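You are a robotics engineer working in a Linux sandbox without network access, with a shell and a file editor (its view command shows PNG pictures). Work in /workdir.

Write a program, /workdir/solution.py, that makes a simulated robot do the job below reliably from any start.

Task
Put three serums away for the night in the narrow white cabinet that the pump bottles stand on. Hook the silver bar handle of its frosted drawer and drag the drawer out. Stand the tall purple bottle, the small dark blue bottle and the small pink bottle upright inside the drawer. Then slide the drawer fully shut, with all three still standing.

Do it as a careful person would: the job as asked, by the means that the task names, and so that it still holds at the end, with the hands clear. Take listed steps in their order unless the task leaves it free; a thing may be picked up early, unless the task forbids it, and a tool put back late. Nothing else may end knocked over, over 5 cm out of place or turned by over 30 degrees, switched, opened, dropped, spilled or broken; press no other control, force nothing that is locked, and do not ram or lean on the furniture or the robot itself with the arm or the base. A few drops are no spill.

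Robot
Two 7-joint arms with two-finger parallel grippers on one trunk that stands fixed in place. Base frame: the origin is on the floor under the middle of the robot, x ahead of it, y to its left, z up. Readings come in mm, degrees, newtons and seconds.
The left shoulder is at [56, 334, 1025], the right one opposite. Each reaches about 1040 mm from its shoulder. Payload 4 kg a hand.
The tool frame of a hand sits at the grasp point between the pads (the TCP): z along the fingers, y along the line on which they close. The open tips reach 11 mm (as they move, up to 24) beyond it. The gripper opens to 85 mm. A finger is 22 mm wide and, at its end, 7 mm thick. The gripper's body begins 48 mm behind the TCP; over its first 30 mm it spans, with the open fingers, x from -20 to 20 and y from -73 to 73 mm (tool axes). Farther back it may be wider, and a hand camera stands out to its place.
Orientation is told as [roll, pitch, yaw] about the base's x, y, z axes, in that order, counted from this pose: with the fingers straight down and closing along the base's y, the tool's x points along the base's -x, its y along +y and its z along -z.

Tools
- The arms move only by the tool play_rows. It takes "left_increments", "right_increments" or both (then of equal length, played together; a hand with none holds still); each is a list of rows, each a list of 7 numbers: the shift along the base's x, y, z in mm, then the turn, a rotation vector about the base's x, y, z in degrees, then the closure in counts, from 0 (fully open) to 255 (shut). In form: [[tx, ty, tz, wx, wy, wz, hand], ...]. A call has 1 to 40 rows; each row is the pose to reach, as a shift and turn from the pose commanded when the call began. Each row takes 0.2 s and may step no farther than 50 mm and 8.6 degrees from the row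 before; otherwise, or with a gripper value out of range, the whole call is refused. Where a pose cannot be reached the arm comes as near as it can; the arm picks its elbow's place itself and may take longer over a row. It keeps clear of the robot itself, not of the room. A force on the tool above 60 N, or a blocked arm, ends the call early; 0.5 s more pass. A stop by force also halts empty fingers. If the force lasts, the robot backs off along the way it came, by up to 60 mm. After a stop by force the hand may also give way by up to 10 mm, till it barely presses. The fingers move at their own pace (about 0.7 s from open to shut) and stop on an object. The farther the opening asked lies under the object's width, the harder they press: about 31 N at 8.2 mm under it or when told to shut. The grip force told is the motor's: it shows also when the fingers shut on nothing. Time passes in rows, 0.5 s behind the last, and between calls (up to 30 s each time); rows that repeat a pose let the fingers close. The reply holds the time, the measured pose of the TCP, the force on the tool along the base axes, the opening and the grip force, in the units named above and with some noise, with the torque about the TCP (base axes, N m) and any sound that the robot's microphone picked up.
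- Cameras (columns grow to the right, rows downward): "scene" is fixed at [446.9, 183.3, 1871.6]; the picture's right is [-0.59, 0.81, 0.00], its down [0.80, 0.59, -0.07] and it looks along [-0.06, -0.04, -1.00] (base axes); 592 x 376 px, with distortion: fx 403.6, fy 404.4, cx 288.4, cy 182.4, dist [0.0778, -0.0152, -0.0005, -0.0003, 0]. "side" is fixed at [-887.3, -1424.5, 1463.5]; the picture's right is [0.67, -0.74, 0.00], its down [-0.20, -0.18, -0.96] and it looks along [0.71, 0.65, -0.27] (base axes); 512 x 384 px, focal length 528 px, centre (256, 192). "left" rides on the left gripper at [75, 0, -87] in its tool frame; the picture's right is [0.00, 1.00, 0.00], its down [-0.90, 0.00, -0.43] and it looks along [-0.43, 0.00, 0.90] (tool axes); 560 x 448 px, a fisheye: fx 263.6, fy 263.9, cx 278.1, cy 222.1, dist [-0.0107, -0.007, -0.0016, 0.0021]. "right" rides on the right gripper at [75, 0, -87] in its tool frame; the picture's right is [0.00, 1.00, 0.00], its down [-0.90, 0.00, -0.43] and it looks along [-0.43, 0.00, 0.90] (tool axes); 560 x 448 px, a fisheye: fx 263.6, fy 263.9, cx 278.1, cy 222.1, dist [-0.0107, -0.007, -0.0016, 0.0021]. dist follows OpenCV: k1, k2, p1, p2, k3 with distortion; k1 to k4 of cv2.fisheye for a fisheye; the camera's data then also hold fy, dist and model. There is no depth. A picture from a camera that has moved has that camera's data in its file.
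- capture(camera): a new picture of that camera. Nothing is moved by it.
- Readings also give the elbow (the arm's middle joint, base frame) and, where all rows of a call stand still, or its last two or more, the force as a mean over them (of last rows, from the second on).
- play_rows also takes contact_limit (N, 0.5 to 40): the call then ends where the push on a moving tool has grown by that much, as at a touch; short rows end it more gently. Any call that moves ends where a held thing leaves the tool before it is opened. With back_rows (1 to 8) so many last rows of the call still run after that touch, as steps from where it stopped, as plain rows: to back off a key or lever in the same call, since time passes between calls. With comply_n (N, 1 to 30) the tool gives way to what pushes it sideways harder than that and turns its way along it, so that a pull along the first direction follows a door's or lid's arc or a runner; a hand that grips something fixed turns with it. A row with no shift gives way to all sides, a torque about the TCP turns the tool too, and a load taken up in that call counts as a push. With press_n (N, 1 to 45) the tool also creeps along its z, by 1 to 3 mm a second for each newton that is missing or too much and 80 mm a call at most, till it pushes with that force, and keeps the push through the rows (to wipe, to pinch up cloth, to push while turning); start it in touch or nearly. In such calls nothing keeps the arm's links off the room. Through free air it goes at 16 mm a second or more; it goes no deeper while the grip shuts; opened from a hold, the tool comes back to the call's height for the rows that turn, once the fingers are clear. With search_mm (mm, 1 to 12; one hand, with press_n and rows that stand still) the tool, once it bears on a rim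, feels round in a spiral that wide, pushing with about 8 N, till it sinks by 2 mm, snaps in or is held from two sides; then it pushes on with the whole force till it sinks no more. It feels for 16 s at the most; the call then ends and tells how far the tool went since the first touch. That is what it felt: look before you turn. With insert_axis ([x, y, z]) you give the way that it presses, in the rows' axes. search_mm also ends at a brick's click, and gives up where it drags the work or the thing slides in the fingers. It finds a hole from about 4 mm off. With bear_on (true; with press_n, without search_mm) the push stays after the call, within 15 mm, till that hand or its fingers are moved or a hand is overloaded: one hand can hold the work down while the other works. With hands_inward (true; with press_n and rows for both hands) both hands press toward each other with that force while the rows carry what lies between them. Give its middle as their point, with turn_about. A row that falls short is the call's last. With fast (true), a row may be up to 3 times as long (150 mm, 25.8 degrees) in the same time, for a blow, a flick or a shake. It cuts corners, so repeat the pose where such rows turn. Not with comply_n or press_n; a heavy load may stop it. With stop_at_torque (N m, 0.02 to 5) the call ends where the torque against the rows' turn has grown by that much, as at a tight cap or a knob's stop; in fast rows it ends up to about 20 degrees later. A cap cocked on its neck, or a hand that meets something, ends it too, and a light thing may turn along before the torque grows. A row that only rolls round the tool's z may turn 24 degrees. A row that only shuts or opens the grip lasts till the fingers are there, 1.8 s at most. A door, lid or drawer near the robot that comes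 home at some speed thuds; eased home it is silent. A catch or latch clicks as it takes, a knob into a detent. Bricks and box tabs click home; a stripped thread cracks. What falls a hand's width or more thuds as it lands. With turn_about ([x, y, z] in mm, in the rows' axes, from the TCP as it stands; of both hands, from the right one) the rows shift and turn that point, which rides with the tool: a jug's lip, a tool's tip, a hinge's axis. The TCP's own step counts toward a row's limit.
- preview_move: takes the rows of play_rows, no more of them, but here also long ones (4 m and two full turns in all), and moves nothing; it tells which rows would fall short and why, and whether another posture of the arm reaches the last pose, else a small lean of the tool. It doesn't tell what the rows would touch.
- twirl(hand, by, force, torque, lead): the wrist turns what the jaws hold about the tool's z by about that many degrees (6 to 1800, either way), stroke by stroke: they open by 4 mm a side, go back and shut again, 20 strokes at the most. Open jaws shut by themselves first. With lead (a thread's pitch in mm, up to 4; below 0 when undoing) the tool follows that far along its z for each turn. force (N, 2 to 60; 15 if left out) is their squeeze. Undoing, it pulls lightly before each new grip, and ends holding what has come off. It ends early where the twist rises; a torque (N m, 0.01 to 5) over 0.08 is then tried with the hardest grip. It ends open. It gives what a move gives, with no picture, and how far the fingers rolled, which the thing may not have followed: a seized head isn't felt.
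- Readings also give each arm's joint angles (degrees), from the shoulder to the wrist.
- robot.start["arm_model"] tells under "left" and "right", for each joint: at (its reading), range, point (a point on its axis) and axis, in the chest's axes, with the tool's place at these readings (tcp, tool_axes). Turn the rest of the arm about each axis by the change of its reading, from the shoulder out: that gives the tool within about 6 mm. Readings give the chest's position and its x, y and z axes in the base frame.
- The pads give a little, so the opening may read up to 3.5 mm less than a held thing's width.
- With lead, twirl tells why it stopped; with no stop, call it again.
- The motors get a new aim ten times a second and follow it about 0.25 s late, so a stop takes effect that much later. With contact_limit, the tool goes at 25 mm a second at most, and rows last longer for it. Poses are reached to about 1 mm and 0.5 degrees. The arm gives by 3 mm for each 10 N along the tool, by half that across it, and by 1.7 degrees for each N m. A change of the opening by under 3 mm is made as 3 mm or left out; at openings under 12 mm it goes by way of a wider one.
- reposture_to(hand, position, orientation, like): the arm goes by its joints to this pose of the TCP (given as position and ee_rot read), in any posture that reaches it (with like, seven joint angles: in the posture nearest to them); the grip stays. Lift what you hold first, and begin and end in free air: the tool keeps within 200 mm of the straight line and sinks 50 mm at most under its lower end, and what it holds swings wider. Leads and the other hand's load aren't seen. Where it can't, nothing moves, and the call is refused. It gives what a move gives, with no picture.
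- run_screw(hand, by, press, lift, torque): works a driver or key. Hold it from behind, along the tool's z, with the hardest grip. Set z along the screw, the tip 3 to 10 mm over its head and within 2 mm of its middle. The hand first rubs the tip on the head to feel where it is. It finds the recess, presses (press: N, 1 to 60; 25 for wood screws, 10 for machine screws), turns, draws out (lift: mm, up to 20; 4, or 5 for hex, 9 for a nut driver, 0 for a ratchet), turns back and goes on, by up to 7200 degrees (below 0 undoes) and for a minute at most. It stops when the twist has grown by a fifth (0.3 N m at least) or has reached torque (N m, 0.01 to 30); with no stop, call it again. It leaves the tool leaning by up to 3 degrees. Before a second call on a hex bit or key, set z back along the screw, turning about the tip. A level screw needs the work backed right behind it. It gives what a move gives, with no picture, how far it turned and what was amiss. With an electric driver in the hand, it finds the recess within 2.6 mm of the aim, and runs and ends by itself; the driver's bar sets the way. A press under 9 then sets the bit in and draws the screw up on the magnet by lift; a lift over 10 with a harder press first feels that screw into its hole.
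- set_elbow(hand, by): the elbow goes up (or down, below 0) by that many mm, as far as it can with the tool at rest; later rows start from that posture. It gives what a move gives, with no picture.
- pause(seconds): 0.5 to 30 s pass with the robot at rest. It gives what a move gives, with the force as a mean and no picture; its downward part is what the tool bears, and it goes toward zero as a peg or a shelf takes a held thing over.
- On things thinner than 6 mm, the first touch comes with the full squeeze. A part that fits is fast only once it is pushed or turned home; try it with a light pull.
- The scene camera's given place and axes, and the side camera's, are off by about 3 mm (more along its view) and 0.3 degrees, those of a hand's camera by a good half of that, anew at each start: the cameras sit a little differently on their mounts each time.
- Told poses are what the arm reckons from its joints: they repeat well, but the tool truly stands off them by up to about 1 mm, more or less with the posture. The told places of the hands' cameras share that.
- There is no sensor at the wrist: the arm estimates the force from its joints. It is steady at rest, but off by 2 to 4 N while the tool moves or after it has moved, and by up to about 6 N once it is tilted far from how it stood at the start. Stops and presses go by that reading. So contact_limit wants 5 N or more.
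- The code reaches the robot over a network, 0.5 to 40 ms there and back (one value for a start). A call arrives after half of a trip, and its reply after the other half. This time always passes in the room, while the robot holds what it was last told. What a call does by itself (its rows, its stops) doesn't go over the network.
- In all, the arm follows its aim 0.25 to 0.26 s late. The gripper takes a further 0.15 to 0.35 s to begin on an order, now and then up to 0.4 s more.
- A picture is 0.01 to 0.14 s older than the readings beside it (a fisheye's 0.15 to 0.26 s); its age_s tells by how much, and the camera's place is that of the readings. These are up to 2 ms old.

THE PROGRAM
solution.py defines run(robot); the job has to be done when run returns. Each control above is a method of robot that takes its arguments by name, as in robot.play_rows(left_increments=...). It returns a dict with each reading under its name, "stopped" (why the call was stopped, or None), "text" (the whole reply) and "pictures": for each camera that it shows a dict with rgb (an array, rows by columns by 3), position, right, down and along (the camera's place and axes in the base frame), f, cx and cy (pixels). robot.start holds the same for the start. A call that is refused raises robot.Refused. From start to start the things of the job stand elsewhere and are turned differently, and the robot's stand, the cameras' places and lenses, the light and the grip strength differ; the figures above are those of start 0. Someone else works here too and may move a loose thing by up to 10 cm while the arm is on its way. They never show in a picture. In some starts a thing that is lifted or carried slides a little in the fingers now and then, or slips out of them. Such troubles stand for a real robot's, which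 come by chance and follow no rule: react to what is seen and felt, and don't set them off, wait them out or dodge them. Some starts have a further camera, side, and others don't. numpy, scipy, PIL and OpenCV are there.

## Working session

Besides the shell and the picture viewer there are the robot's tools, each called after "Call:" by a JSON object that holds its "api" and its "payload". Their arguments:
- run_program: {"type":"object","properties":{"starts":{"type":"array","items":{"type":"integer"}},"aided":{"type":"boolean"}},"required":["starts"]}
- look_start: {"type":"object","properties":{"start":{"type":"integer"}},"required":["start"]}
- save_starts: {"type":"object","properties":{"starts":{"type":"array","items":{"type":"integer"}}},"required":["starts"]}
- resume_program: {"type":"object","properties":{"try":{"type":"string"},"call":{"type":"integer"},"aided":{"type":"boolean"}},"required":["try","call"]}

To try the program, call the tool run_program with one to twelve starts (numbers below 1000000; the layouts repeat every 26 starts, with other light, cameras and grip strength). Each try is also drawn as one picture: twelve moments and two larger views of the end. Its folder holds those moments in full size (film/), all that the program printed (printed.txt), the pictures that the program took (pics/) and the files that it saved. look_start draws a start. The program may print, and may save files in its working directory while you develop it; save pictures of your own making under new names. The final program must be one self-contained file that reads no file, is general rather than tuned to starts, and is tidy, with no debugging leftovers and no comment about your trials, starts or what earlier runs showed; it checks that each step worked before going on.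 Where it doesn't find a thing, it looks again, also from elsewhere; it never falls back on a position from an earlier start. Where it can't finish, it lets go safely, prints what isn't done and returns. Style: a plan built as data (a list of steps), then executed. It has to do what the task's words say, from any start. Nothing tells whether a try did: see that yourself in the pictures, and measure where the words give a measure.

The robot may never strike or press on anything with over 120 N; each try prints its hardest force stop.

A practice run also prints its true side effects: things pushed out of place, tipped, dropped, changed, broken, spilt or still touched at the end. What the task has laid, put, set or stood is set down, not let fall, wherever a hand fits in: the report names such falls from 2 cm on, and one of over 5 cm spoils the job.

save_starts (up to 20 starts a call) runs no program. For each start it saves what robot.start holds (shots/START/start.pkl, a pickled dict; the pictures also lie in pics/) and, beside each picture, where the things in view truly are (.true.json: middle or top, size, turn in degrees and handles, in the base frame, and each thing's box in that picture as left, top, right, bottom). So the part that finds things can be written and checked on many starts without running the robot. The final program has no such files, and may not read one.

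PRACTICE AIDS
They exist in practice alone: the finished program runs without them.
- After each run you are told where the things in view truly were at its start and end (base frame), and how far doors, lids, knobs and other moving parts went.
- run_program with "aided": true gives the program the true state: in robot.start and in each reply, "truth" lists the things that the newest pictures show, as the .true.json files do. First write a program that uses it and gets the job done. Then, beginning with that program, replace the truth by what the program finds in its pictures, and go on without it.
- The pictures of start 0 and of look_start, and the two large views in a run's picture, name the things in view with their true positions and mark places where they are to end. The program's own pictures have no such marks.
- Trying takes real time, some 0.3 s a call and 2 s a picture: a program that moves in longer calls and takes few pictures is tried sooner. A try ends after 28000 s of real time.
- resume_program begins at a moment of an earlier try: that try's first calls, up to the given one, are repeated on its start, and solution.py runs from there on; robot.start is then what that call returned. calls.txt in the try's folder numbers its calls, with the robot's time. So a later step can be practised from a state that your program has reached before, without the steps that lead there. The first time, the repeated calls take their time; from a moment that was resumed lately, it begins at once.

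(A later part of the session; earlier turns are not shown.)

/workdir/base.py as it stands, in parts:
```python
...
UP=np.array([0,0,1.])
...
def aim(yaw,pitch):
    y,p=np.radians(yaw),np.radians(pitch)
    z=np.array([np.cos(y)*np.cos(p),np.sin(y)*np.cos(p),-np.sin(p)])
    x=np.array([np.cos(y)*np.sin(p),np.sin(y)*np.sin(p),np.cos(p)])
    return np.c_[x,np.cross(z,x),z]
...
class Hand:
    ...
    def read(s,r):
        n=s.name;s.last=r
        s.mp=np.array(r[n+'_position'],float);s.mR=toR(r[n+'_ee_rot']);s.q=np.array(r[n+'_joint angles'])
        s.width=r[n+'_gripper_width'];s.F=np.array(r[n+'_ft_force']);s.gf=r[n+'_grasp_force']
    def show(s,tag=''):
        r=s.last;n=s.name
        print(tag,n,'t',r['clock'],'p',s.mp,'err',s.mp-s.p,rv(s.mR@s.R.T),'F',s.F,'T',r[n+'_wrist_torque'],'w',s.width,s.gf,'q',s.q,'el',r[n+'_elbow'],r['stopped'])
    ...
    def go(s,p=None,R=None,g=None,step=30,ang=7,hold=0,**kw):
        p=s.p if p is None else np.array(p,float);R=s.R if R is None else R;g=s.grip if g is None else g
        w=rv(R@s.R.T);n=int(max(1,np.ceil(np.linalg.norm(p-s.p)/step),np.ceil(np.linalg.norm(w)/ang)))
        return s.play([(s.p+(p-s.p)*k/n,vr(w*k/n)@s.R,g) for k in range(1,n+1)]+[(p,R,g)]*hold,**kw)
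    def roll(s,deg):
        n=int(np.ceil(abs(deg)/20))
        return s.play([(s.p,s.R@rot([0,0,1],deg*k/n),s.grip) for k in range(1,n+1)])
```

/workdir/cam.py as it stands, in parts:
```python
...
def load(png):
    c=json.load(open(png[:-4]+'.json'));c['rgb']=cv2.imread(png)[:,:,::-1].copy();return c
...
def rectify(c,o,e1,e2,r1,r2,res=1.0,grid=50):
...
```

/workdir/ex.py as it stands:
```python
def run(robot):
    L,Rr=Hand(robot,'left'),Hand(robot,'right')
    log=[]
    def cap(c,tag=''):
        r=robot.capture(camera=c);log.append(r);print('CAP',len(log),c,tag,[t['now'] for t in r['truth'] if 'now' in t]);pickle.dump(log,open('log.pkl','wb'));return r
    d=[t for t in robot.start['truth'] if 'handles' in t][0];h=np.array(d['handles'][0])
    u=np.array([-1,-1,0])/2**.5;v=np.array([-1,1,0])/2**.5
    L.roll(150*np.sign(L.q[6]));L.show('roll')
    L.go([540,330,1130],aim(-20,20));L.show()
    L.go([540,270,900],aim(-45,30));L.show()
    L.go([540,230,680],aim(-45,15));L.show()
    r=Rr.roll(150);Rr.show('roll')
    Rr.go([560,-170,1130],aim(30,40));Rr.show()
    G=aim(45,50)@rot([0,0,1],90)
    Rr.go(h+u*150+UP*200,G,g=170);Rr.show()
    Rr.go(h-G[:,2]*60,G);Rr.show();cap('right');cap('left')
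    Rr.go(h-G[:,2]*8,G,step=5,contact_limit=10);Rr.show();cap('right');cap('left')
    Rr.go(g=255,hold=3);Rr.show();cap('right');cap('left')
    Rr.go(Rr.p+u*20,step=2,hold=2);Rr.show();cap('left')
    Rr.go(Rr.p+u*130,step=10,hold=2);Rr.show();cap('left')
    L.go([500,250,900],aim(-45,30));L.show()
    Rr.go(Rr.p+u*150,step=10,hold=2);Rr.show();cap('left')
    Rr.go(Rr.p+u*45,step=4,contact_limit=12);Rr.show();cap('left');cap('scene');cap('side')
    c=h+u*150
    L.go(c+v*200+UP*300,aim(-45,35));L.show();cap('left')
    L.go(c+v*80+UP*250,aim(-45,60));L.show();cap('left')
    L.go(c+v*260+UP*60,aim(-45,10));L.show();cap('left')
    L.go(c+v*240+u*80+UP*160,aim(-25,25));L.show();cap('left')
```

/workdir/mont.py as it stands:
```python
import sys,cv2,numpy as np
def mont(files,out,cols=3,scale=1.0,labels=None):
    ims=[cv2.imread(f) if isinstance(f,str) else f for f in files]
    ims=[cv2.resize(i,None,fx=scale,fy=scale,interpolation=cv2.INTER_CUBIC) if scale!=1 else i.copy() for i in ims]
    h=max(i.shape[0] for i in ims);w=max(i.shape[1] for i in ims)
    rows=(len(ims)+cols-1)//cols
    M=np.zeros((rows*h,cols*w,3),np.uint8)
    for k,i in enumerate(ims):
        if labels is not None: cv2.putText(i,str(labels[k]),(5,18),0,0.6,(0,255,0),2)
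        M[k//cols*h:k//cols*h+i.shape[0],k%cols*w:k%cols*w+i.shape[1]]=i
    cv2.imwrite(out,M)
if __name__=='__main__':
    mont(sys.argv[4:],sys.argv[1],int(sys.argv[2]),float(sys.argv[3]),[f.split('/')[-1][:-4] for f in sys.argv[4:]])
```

View /workdir/tmp/a.png

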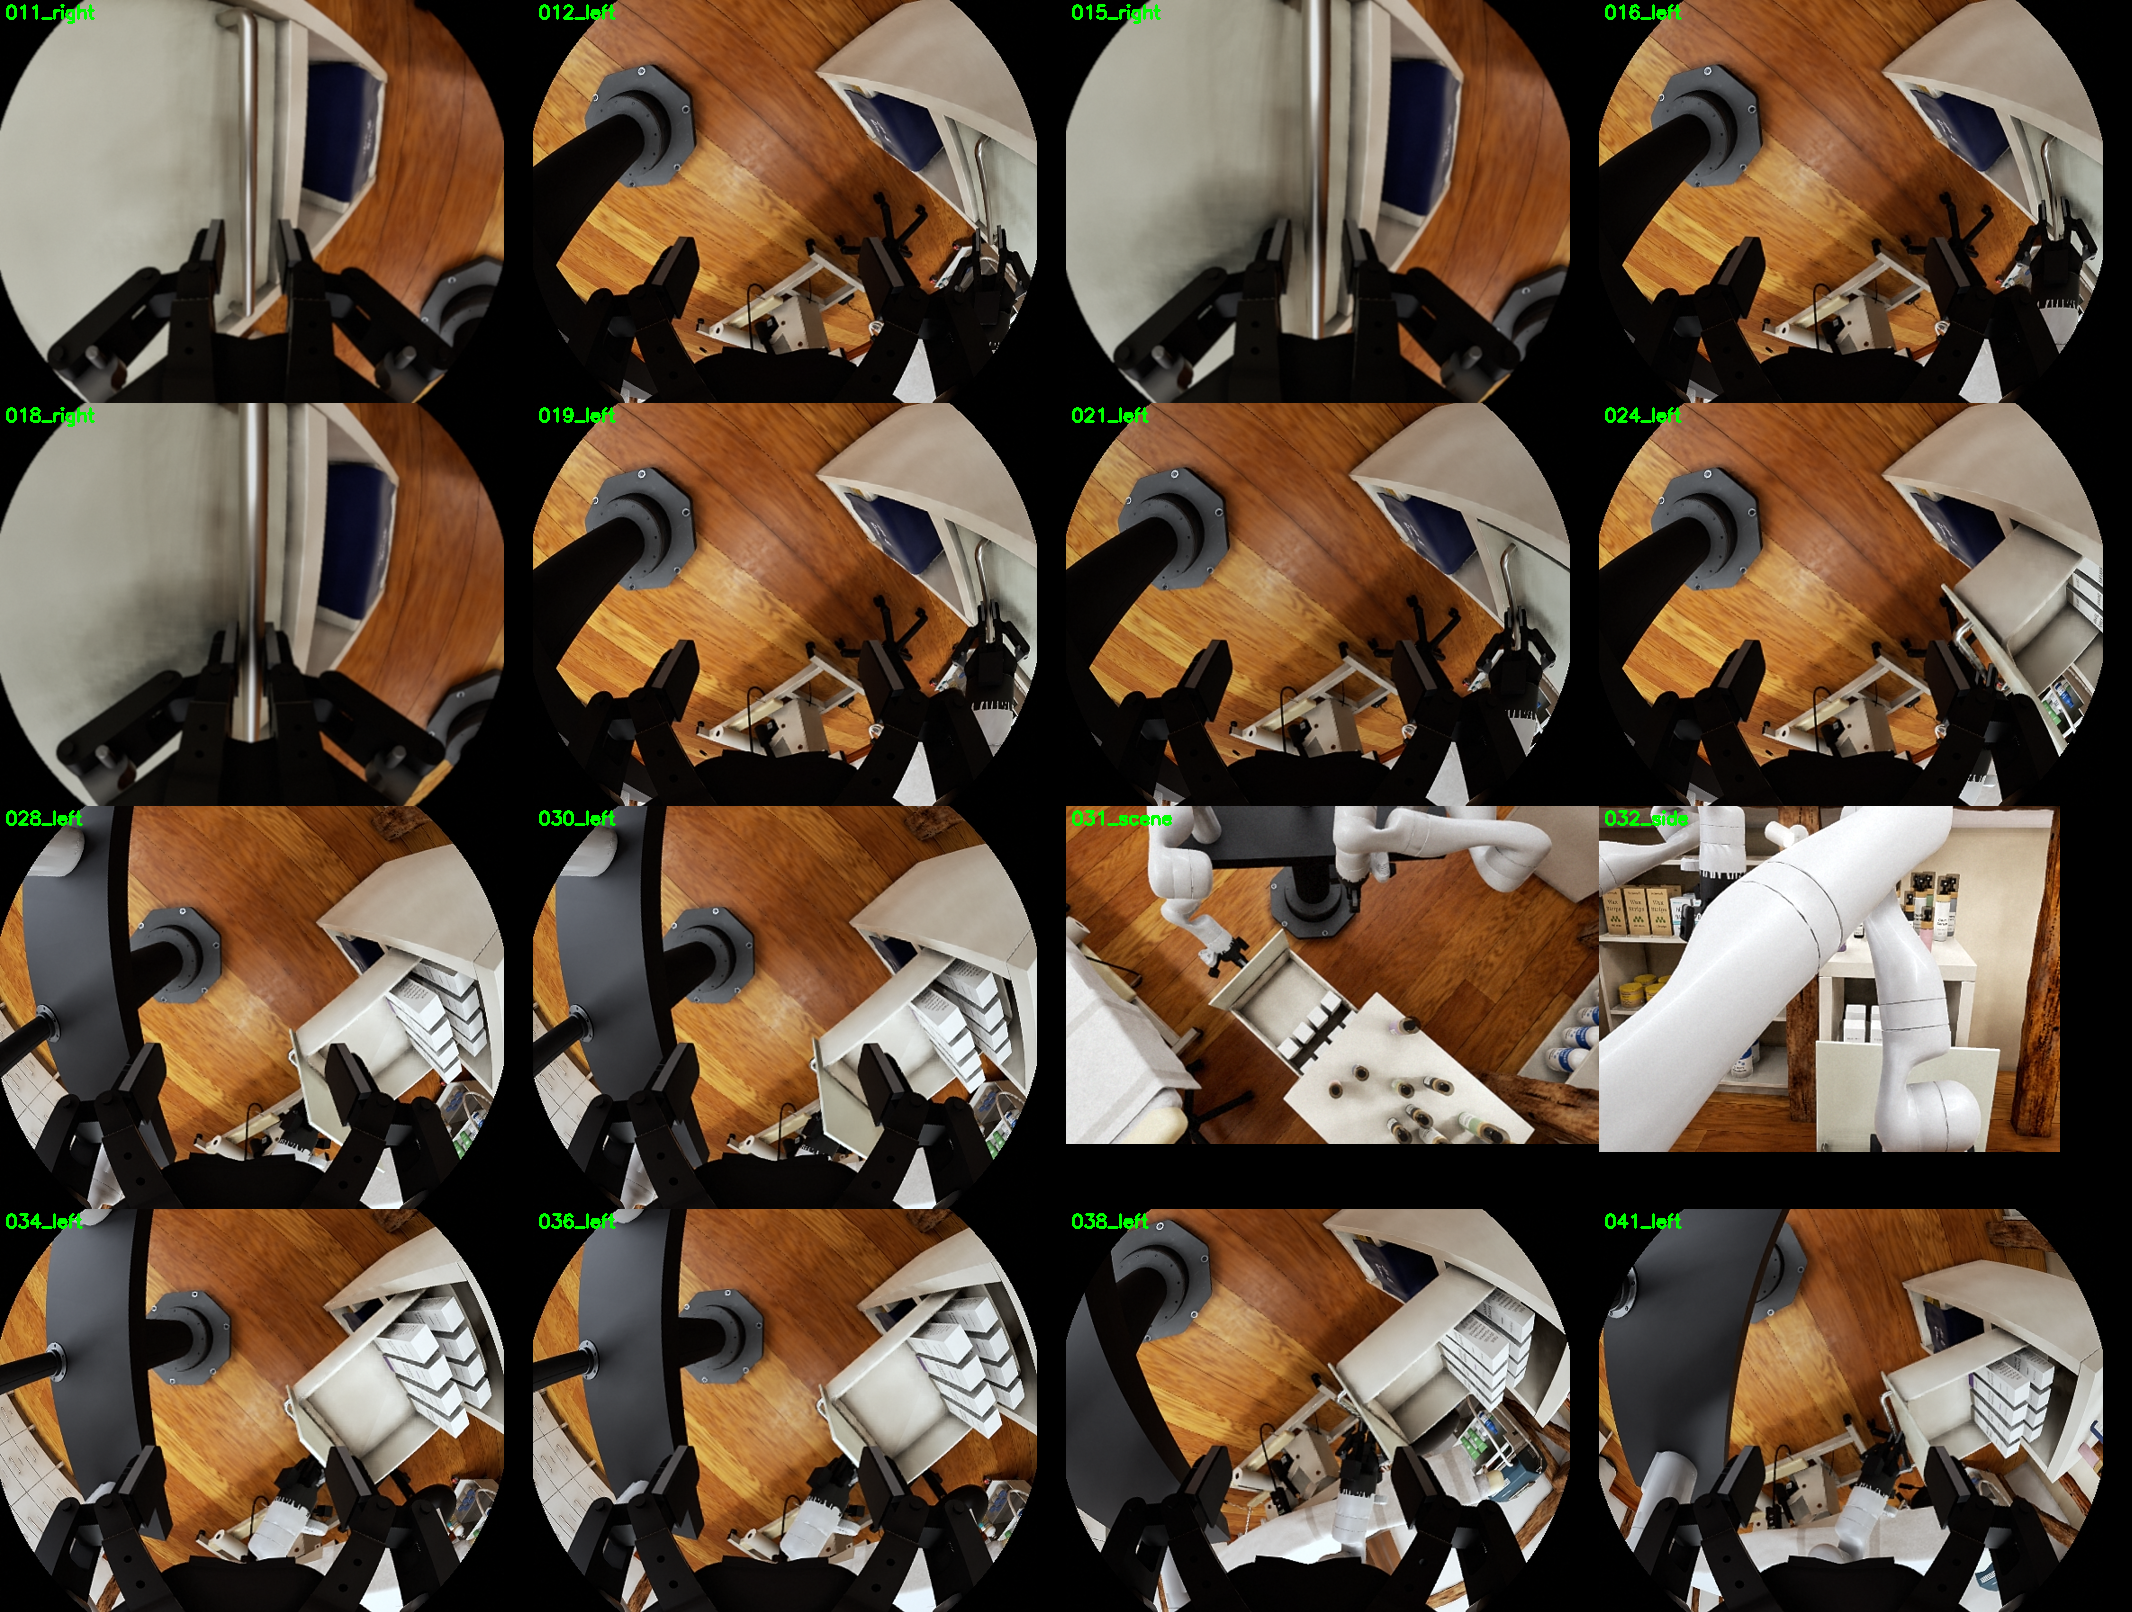

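```bash
cd /workdir; python3 - <<'E'
s=open('ex.py').read()
s=s.replace("L.roll(150*np.sign(L.q[6]))","L.roll(-L.q[6])").replace("g=170","g=185").replace("h-G[:,2]*8","h-G[:,2]*10")
s=s.replace(";cap('right');cap('left')\n    Rr.go(g=255",";cap('left')\n    Rr.go(g=255")
s+="""    L.go(c+v*260+UP*300,aim(-45,10));L.show();cap('left')
"""
open('ex.py','w').write(s)
E
cat base.py ex.py > solution.py
```

```text
(no output)
```

Call:
{"api": "run_program", "payload": {"starts": [5], "aided": true}}

```text
start 5: the program ran to its end; ended at 55 s after 36 calls; force stops 1, the hardest at 70 N; side effects: serum cabinet drawer is still touched; picture: runs/005_start5/film.png
truly, at the start (base frame, mm): serum cabinet drawer middle [829.0, 172.0, 647.0], slid to 0.0 (shut 0.0, open 330.0); serum bottle middle [807.0, 60.0, 982.0], turned -175.0 degrees; serum bottle middle [718.0, 54.0, 955.0], turned -135.0 degrees; serum bottle middle [701.0, 197.0, 958.0], turned -39.0 degrees; serum bottle cap middle [754.0, 228.0, 1016.0], turned -53.0 degrees; serum bottle cap middle [718.0, 54.0, 1000.0], turned -135.0 degrees; serum bottle middle [754.0, 228.0, 963.0], turned -53.0 degrees; serum bottle middle [757.0, 148.0, 959.0], turned -55.0 degrees; serum bottle cap middle [807.0, 60.0, 1051.0], turned -175.0 degrees
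truly, at the end (base frame, mm): serum cabinet drawer middle [596.0, -61.0, 647.0], slid to 329.3 (shut 0.0, open 330.0); serum bottle middle [807.0, 60.0, 982.0], turned -175.0 degrees; serum bottle middle [718.0, 54.0, 955.0], turned -135.0 degrees; serum bottle middle [701.0, 197.0, 958.0], turned -39.0 degrees; serum bottle cap middle [718.0, 54.0, 1000.0], turned -135.0 degrees; serum bottle middle [757.0, 148.0, 959.0], turned -55.0 degrees; serum bottle cap middle [754.0, 228.0, 1016.0], turned -53.0 degrees; serum bottle middle [754.0, 228.0, 963.0], turned -53.0 degrees; hydra serum box middle [619.0, 5.0, 693.0], turned -47.0 degrees; calm serum box middle [662.0, -38.0, 693.0], turned -43.0 degrees; daily toner box middle [703.0, -82.0, 693.0], turned -46.0 degrees; firming serum box middle [576.0, 46.0, 693.0], turned -42.0 degrees; serum bottle middle [816.0, 177.0, 965.0], turned -57.0 degrees; serum bottle cap middle [807.0, 60.0, 1051.0], turned -175.0 degrees; serum bottle middle [845.0, 130.0, 966.0], turned -41.0 degrees; firming serum box middle [638.0, 107.0, 693.0], turned -45.0 degrees
truly, parts that move: serum cabinet drawer slides from 0 (shut) to 330 (open) mm: 0 at the start, 0 to 330 on the way, 329.3 at the end
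9.0, 1031.1] stopped in row 11 (right hand): the force on the tool changed by as much as was asked; the commanded pose now lies on the row's line, as far along as the tool got
CAP 9 left  [330.0]
CAP 10 scene  [330.0]
CAP 11 side  [330.0]
 left t 45.9 p [479.5 180.6 921.3] err [ 38.  113.2 -33.7] [-2.3 -2.1 -0.1] F [-3.2  2.7  0. ] T [-0.01, 0.02, 0.05] w 85.2 0.0 q [161.4 -28.  175.2 145.1  63.1 -52.8  -6.3] el [253.1, 376.1, 1395.9] None
CAP 12 left  [330.0]
 left t 48.1 p [561.1  94.4 879.8] err [ 34.7 111.9 -25.2] [-1.3 -3.   1. ] F [-16.    2.7  10.1] T [0.25, -0.9, 0.84] w 85.2 0.1 q [159.2 -40.7 126.7 115.   75.2  17.9 -40.8] el [318.0, 411.1, 1347.0] None
CAP 13 left  [330.0]
STOP clock: 52.0
left_position: [562.7, 93.6, 879.8]
left_ee_rot: [-14.7, 47.8, 120.9]
left_ft_force: [-4.3, 1.0, 0.8]
left_wrist_torque: [-0.22, -0.26, -0.1]
left_gripper_width: 85.2
left_grasp_force: 0.1
left_joint angles: [165.7, -38.3, 144.8, 128.8, 9.0, -25.7, 36.7]
left_elbow: [314.0, 378.0, 1357.0]
right_position: [452.7, -204.9, 663.6]
right_ee_rot: [-40.3, 0.2, 135.2]
right_ft_force: [4.1, -2.2, 3.5]
right_wrist_torque: [-0.02, 0.73, 0.18]
right_gripper_width: 11.6
right_grasp_force: 36.0
right_joint angles: [132.6, -89.9, 131.6, 139.5, -10.9, -48.3, 9.1]
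right_elbow: [355.9, -629.1, 1031.0]
left joints allow a turn about the tool's z of: [160.0, -340.0]
chest position: [-0.0, 0.2, 1024.8]
chest axes: [[1.0, 0.0002, 0.0], [-0.0002, 1.0, -0.0002], [0.0, 0.0002, 1.0]]
stops so far: 1, the hardest at 70 N
stopped in row 4 (left hand): the force on the tool passed its limit at 70 N (the readings are from after the stop); the commanded pose is now the measured one
 left t 52.0 p [562.7  93.6 879.8] err [0. 0. 0.] [0. 0. 0.] F [-4.3  1.   0.8] T [-0.22, -0.26, -0.1] w 85.2 0.1 q [165.7 -38.3 144.8 128.8   9.  -25.7  36.7] el [314.0, 378.0, 1357.0] stopped in row 4 (left hand): the force on the tool passed its limit at 70 N (the readings are from after the stop); the commanded pose is now the measured one
CAP 14 left  [329.4]
 left t 53.2 p [493.4  76.3 856.4] err [136.7  37.2  41.4] [ 10.    5.3 -14. ] F [-0.5  1.3  0.4] T [0.21, 0.17, -0.18] w 85.2 0.1 q [175.3 -47.  146.1 144.9  -1.8 -59.   36.2] el [365.0, 337.9, 1314.9] None
CAP 15 left  [329.4]
 left t 55.0 p [535.7 147.7 996.9] err [136.6  37.9  41.9] [ 14.   -0.7 -11.6] F [-3.4  2.1  1. ] T [0.14, 0.08, 0.07] w 85.2 0.2 q [121.9 -49.3 112.  132.6  57.  -20.7  18.7] el [238.9, 590.0, 1303.1] None
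CAP 16 left  [329.3]
```

```bash
cd /workdir; d=runs/005_start5; grep -E "^ ?(left|right|roll|CAP)[ ]" $d/printed.txt | cut -c1-230; python3 mont.py tmp/a.png 4 0.9 $(ls $d/pics/*.png | tail -n +5)
```

```text
roll left t 2.8 p [ 405.5  217.2 1155.2] err [0.2 0.1 0.5] [-0.1  0.1  0.4] F [-1.1  1.5 -2. ] T [-0.21, -0.03, 0.11] w 85.2 0.1 q [31.7  6.6 16.3 79.6 -1.9 94.1 22.3] el [106.2, 307.8, 1442.9] None
 left t 5.8 p [ 539.7  330.1 1129.9] err [-0.3  0.1 -0.1] [ 0.1  0.2 -0. ] F [-2.   1.6  0.6] T [0.17, 0.12, -0.09] w 85.2 0.1 q [ 80.3 -40.2  70.3 134.  -43.8 -12.7  80. ] el [25.0, 594.9, 1350.1] None
 left t 8.0 p [539.2 269.5 899.5] err [-0.8 -0.5 -0.5] [-0.1  0.1  0. ] F [-0.9  2.8 -0.1] T [0.0, 0.1, -0.15] w 85.2 0.1 q [108.2 -66.4 108.  132.9 -17.4  -9.3  95.5] el [193.0, 690.0, 1198.9] None
 left t 10.1 p [539.6 229.6 679.7] err [-0.4 -0.4 -0.3] [ 0.1 -0.3  0.1] F [-1.2  3.   0.8] T [0.22, 0.26, -0.15] w 85.2 0.1 q [  99.8 -121.1  125.1  118.7   15.3   -9.   117.7] el [137.0, 685.1, 811.8] None
roll right t 12.8 p [ 424.5 -174.  1127.5] err [-0.8  0.3  0. ] [0.1 0.1 0.1] F [ 0.7 -1.8  2.4] T [0.25, 0.12, 0.01] w 85.2 0.0 q [ 71.   17.9  68.4  80.3 -16.8  93.   25.8] el [112.9, -206.1, 1423.1] None
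 right t 15.1 p [ 559.6 -170.  1130.2] err [-0.4  0.   0.2] [-0.2  0.1  0.1] F [ 3.3 -3.5  2.4] T [0.09, 0.58, 0.38] w 85.2 0.0 q [ 94.   -6.6  81.5 112.5 -23.7  22.6  38.5] el [73.7, -371.0, 1444.0] None
 right t 18.1 p [583.3 -74.1 854.9] err [ 0.4 -0.  -0.1] [ 0.1  0.4 -0.3] F [ 4.3 -3.3  1.7] T [0.09, 0.7, 0.49] w 23.7 0.0 q [166.8 -42.2 140.9 116.  -30.2  -6.8 -24.2] el [335.9, -378.0, 1339.2] None
 right t 20.2 p [661.3   4.1 701. ] err [-0.4 -0.6  0. ] [-0.1  0.2 -0.1] F [ 3.1 -1.8  3.5] T [0.02, 0.74, 0.28] w 23.7 0.1 q [175.4 -71.2 138.3  95.2 -42.2 -18.2  -1. ] el [456.9, -345.0, 1164.8] None
CAP 1 right  [0.0]
CAP 2 left  [0.0]
 right t 22.7 p [684.5  27.2 662.8] err [ 0.  -0.3  0.1] [-0.1  0.2 -0.1] F [ 2.8 -2.6  1.7] T [0.06, 0.5, 0.21] w 23.7 0.0 q [175.3 -80.7 131.4  86.7 -51.8 -22.1  16.5] el [474.2, -348.1, 1098.0] None
CAP 3 left  [0.0]
 right t 24.6 p [685.   27.6 663.7] err [0.5 0.1 1. ] [-0.1 -0.   0.1] F [ 4.7 -1.1  3.1] T [0.2, 0.54, 0.44] w 11.6 35.8 q [175.4 -80.6 131.5  86.7 -51.7 -22.   16.6] el [474.0, -346.8, 1097.9] None
CAP 4 right  [0.2]
CAP 5 left  [0.2]
 right t 27.6 p [671.3  14.3 663.8] err [1.  1.  1.1] [-0.1 -0.2  0.1] F [ 6.7 -0.5  3.5] T [0.18, 0.57, 0.49] w 11.6 35.7 q [172.4 -81.5 129.1  91.  -46.7 -25.1  14.2] el [474.0, -368.9, 1092.0] None
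CAP 6 left  [19.3]
 right t 31.1 p [578.9 -78.7 663.8] err [ 0.5 -0.1  1.1] [-0.1 -0.3  0. ] F [ 7.5 -2.4  4.1] T [0.21, 0.52, 0.49] w 11.6 36.2 q [156.2 -85.  124.4 115.1 -29.1 -39.1   7.1] el [449.2, -485.1, 1067.0] None
CAP 7 left  [150.4]
 left t 33.2 p [500.3 249.9 900.4] err [ 0.3 -0.1  0.4] [-0.   0.1  0.1] F [-2.3  1.6 -1.4] T [-0.2, -0.18, -0.12] w 85.2 0.1 q [107.3 -68.  104.8 140.9 -20.8 -17.7  98. ] el [187.9, 696.2, 1188.0] None
 right t 37.1 p [ 472.3 -185.1  663.9] err [-0.  -0.4  1.2] [-0.1 -0.3  0. ] F [ 6.2 -4.2  5. ] T [0.26, 0.77, 0.54] w 11.6 36.1 q [137.2 -89.  129.4 136.4 -14.1 -48.2   7.6] el [379.0, -604.0, 1037.1] None
CAP 8 left  [300.9]
right joints allow a turn about the tool's z of: [230.0, -230.0]
 right t 39.8 p [ 451.9 -205.8  663.9] err [0. 0. 0.] [0. 0. 0.] F [ 5.2 -1.1  2.7] T [0.25, 0.72, 0.43] w 11.6 35.5 q [132.6 -89.8 131.6 139.7 -10.9 -48.7   9. ] el [357.2, -629.0, 1031.1] stopped in row 11 (right hand): the forc
CAP 9 left  [330.0]
CAP 10 scene  [330.0]
CAP 11 side  [330.0]
 left t 45.9 p [479.5 180.6 921.3] err [ 38.  113.2 -33.7] [-2.3 -2.1 -0.1] F [-3.2  2.7  0. ] T [-0.01, 0.02, 0.05] w 85.2 0.0 q [161.4 -28.  175.2 145.1  63.1 -52.8  -6.3] el [253.1, 376.1, 1395.9] None
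CAP 12 left  [330.0]
 left t 48.1 p [561.1  94.4 879.8] err [ 34.7 111.9 -25.2] [-1.3 -3.   1. ] F [-16.    2.7  10.1] T [0.25, -0.9, 0.84] w 85.2 0.1 q [159.2 -40.7 126.7 115.   75.2  17.9 -40.8] el [318.0, 411.1, 1347.0] None
CAP 13 left  [330.0]
left joints allow a turn about the tool's z of: [160.0, -340.0]
 left t 52.0 p [562.7  93.6 879.8] err [0. 0. 0.] [0. 0. 0.] F [-4.3  1.   0.8] T [-0.22, -0.26, -0.1] w 85.2 0.1 q [165.7 -38.3 144.8 128.8   9.  -25.7  36.7] el [314.0, 378.0, 1357.0] stopped in row 4 (left hand): the force on t
CAP 14 left  [329.4]
 left t 53.2 p [493.4  76.3 856.4] err [136.7  37.2  41.4] [ 10.    5.3 -14. ] F [-0.5  1.3  0.4] T [0.21, 0.17, -0.18] w 85.2 0.1 q [175.3 -47.  146.1 144.9  -1.8 -59.   36.2] el [365.0, 337.9, 1314.9] None
CAP 15 left  [329.4]
 left t 55.0 p [535.7 147.7 996.9] err [136.6  37.9  41.9] [ 14.   -0.7 -11.6] F [-3.4  2.1  1. ] T [0.14, 0.08, 0.07] w 85.2 0.2 q [121.9 -49.3 112.  132.6  57.  -20.7  18.7] el [238.9, 590.0, 1303.1] None
CAP 16 left  [329.3]
```

View /workdir/tmp/a.png

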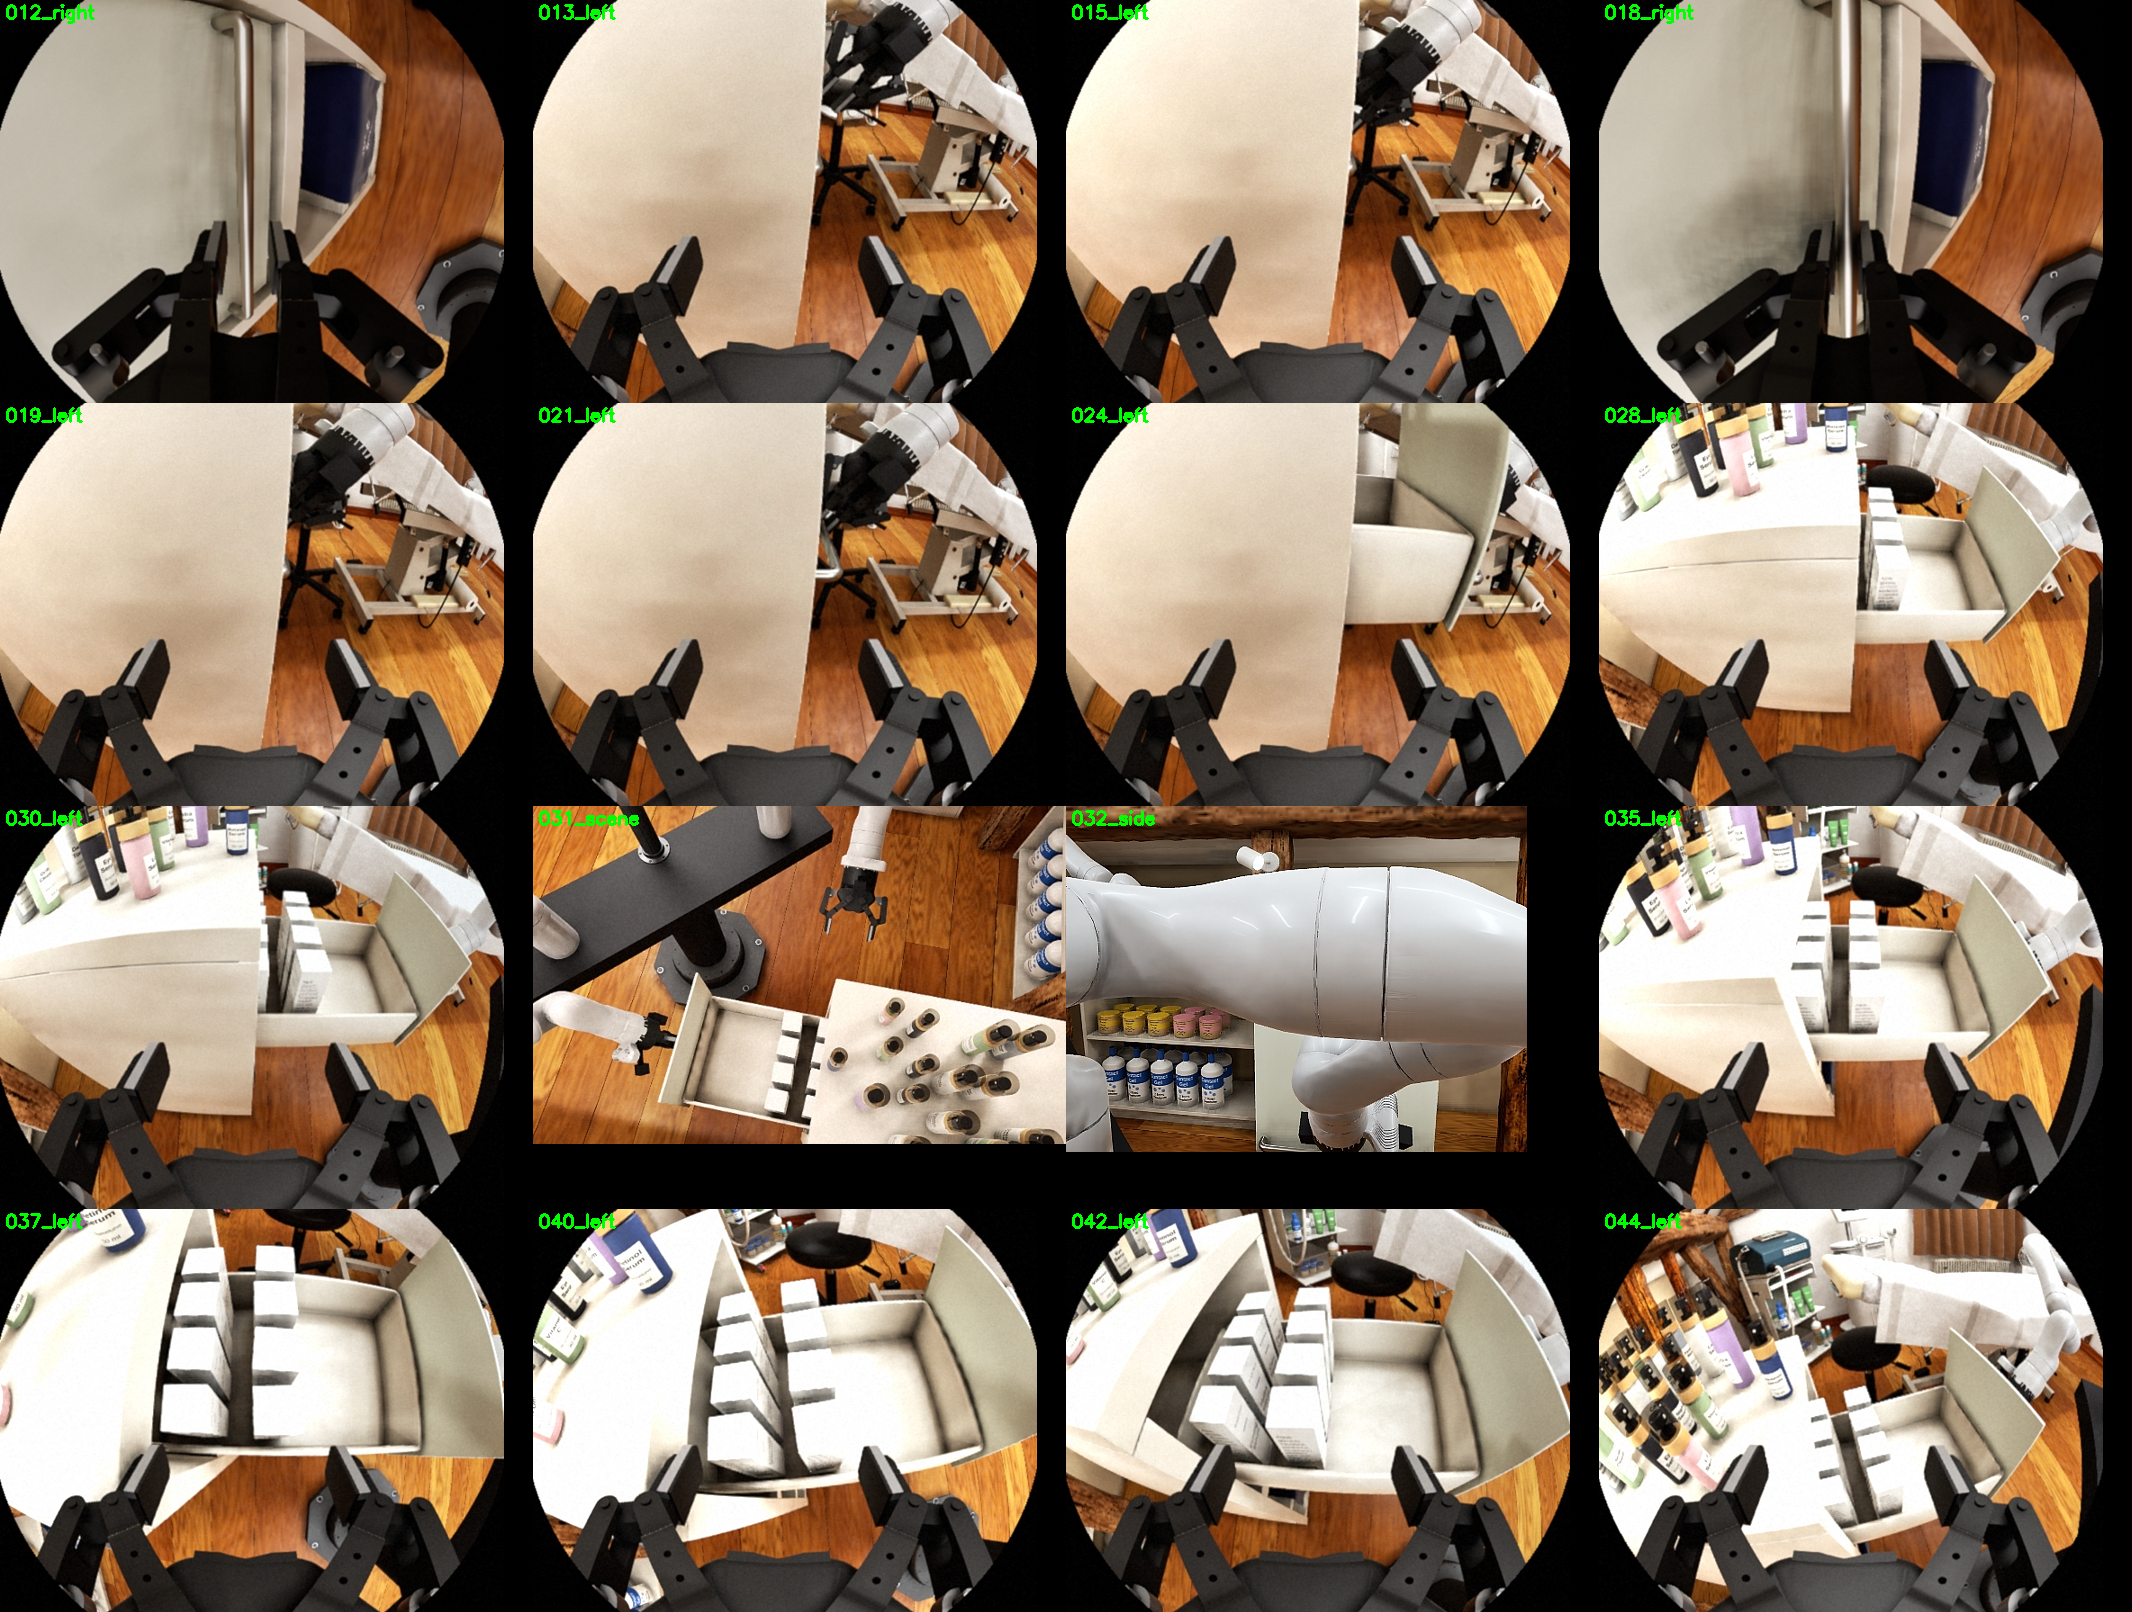

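```bash
cd /workdir; python3 -c "
from cam import *;from mont import mont
o=np.array([689,32,0.])-A*330;d='runs/005_start5/pics/'
ims=[rectify(load(d+f+'.png'),o+B*b,A,Z,(400,-40),(920,540),0.65,20) for f,b in (('030_left',125),('042_left',125),('042_left',-120),('040_left',-120))]
ims+=[rectify(load(d+'024_left.png'),o+A*180+B*125,A,Z,(400,-40),(920,540),0.65,20),rectify(load(d+'042_left.png'),o+A*30,B,Z,(200,-200),(920,540),0.65,20)]
mont(ims,'tmp/b.png',3)
ims=[rectify(load(d+f+'.png'),o+Z*z,A,B,(400,-40),(-200,200),0.65,20) for f,z in (('037_left',603),('037_left',700),('031_scene',700),('042_left',700),('037_left',783),('031_scene',857))]
mont(ims,'tmp/a.png',3)
"
```

```text
(no output)
```

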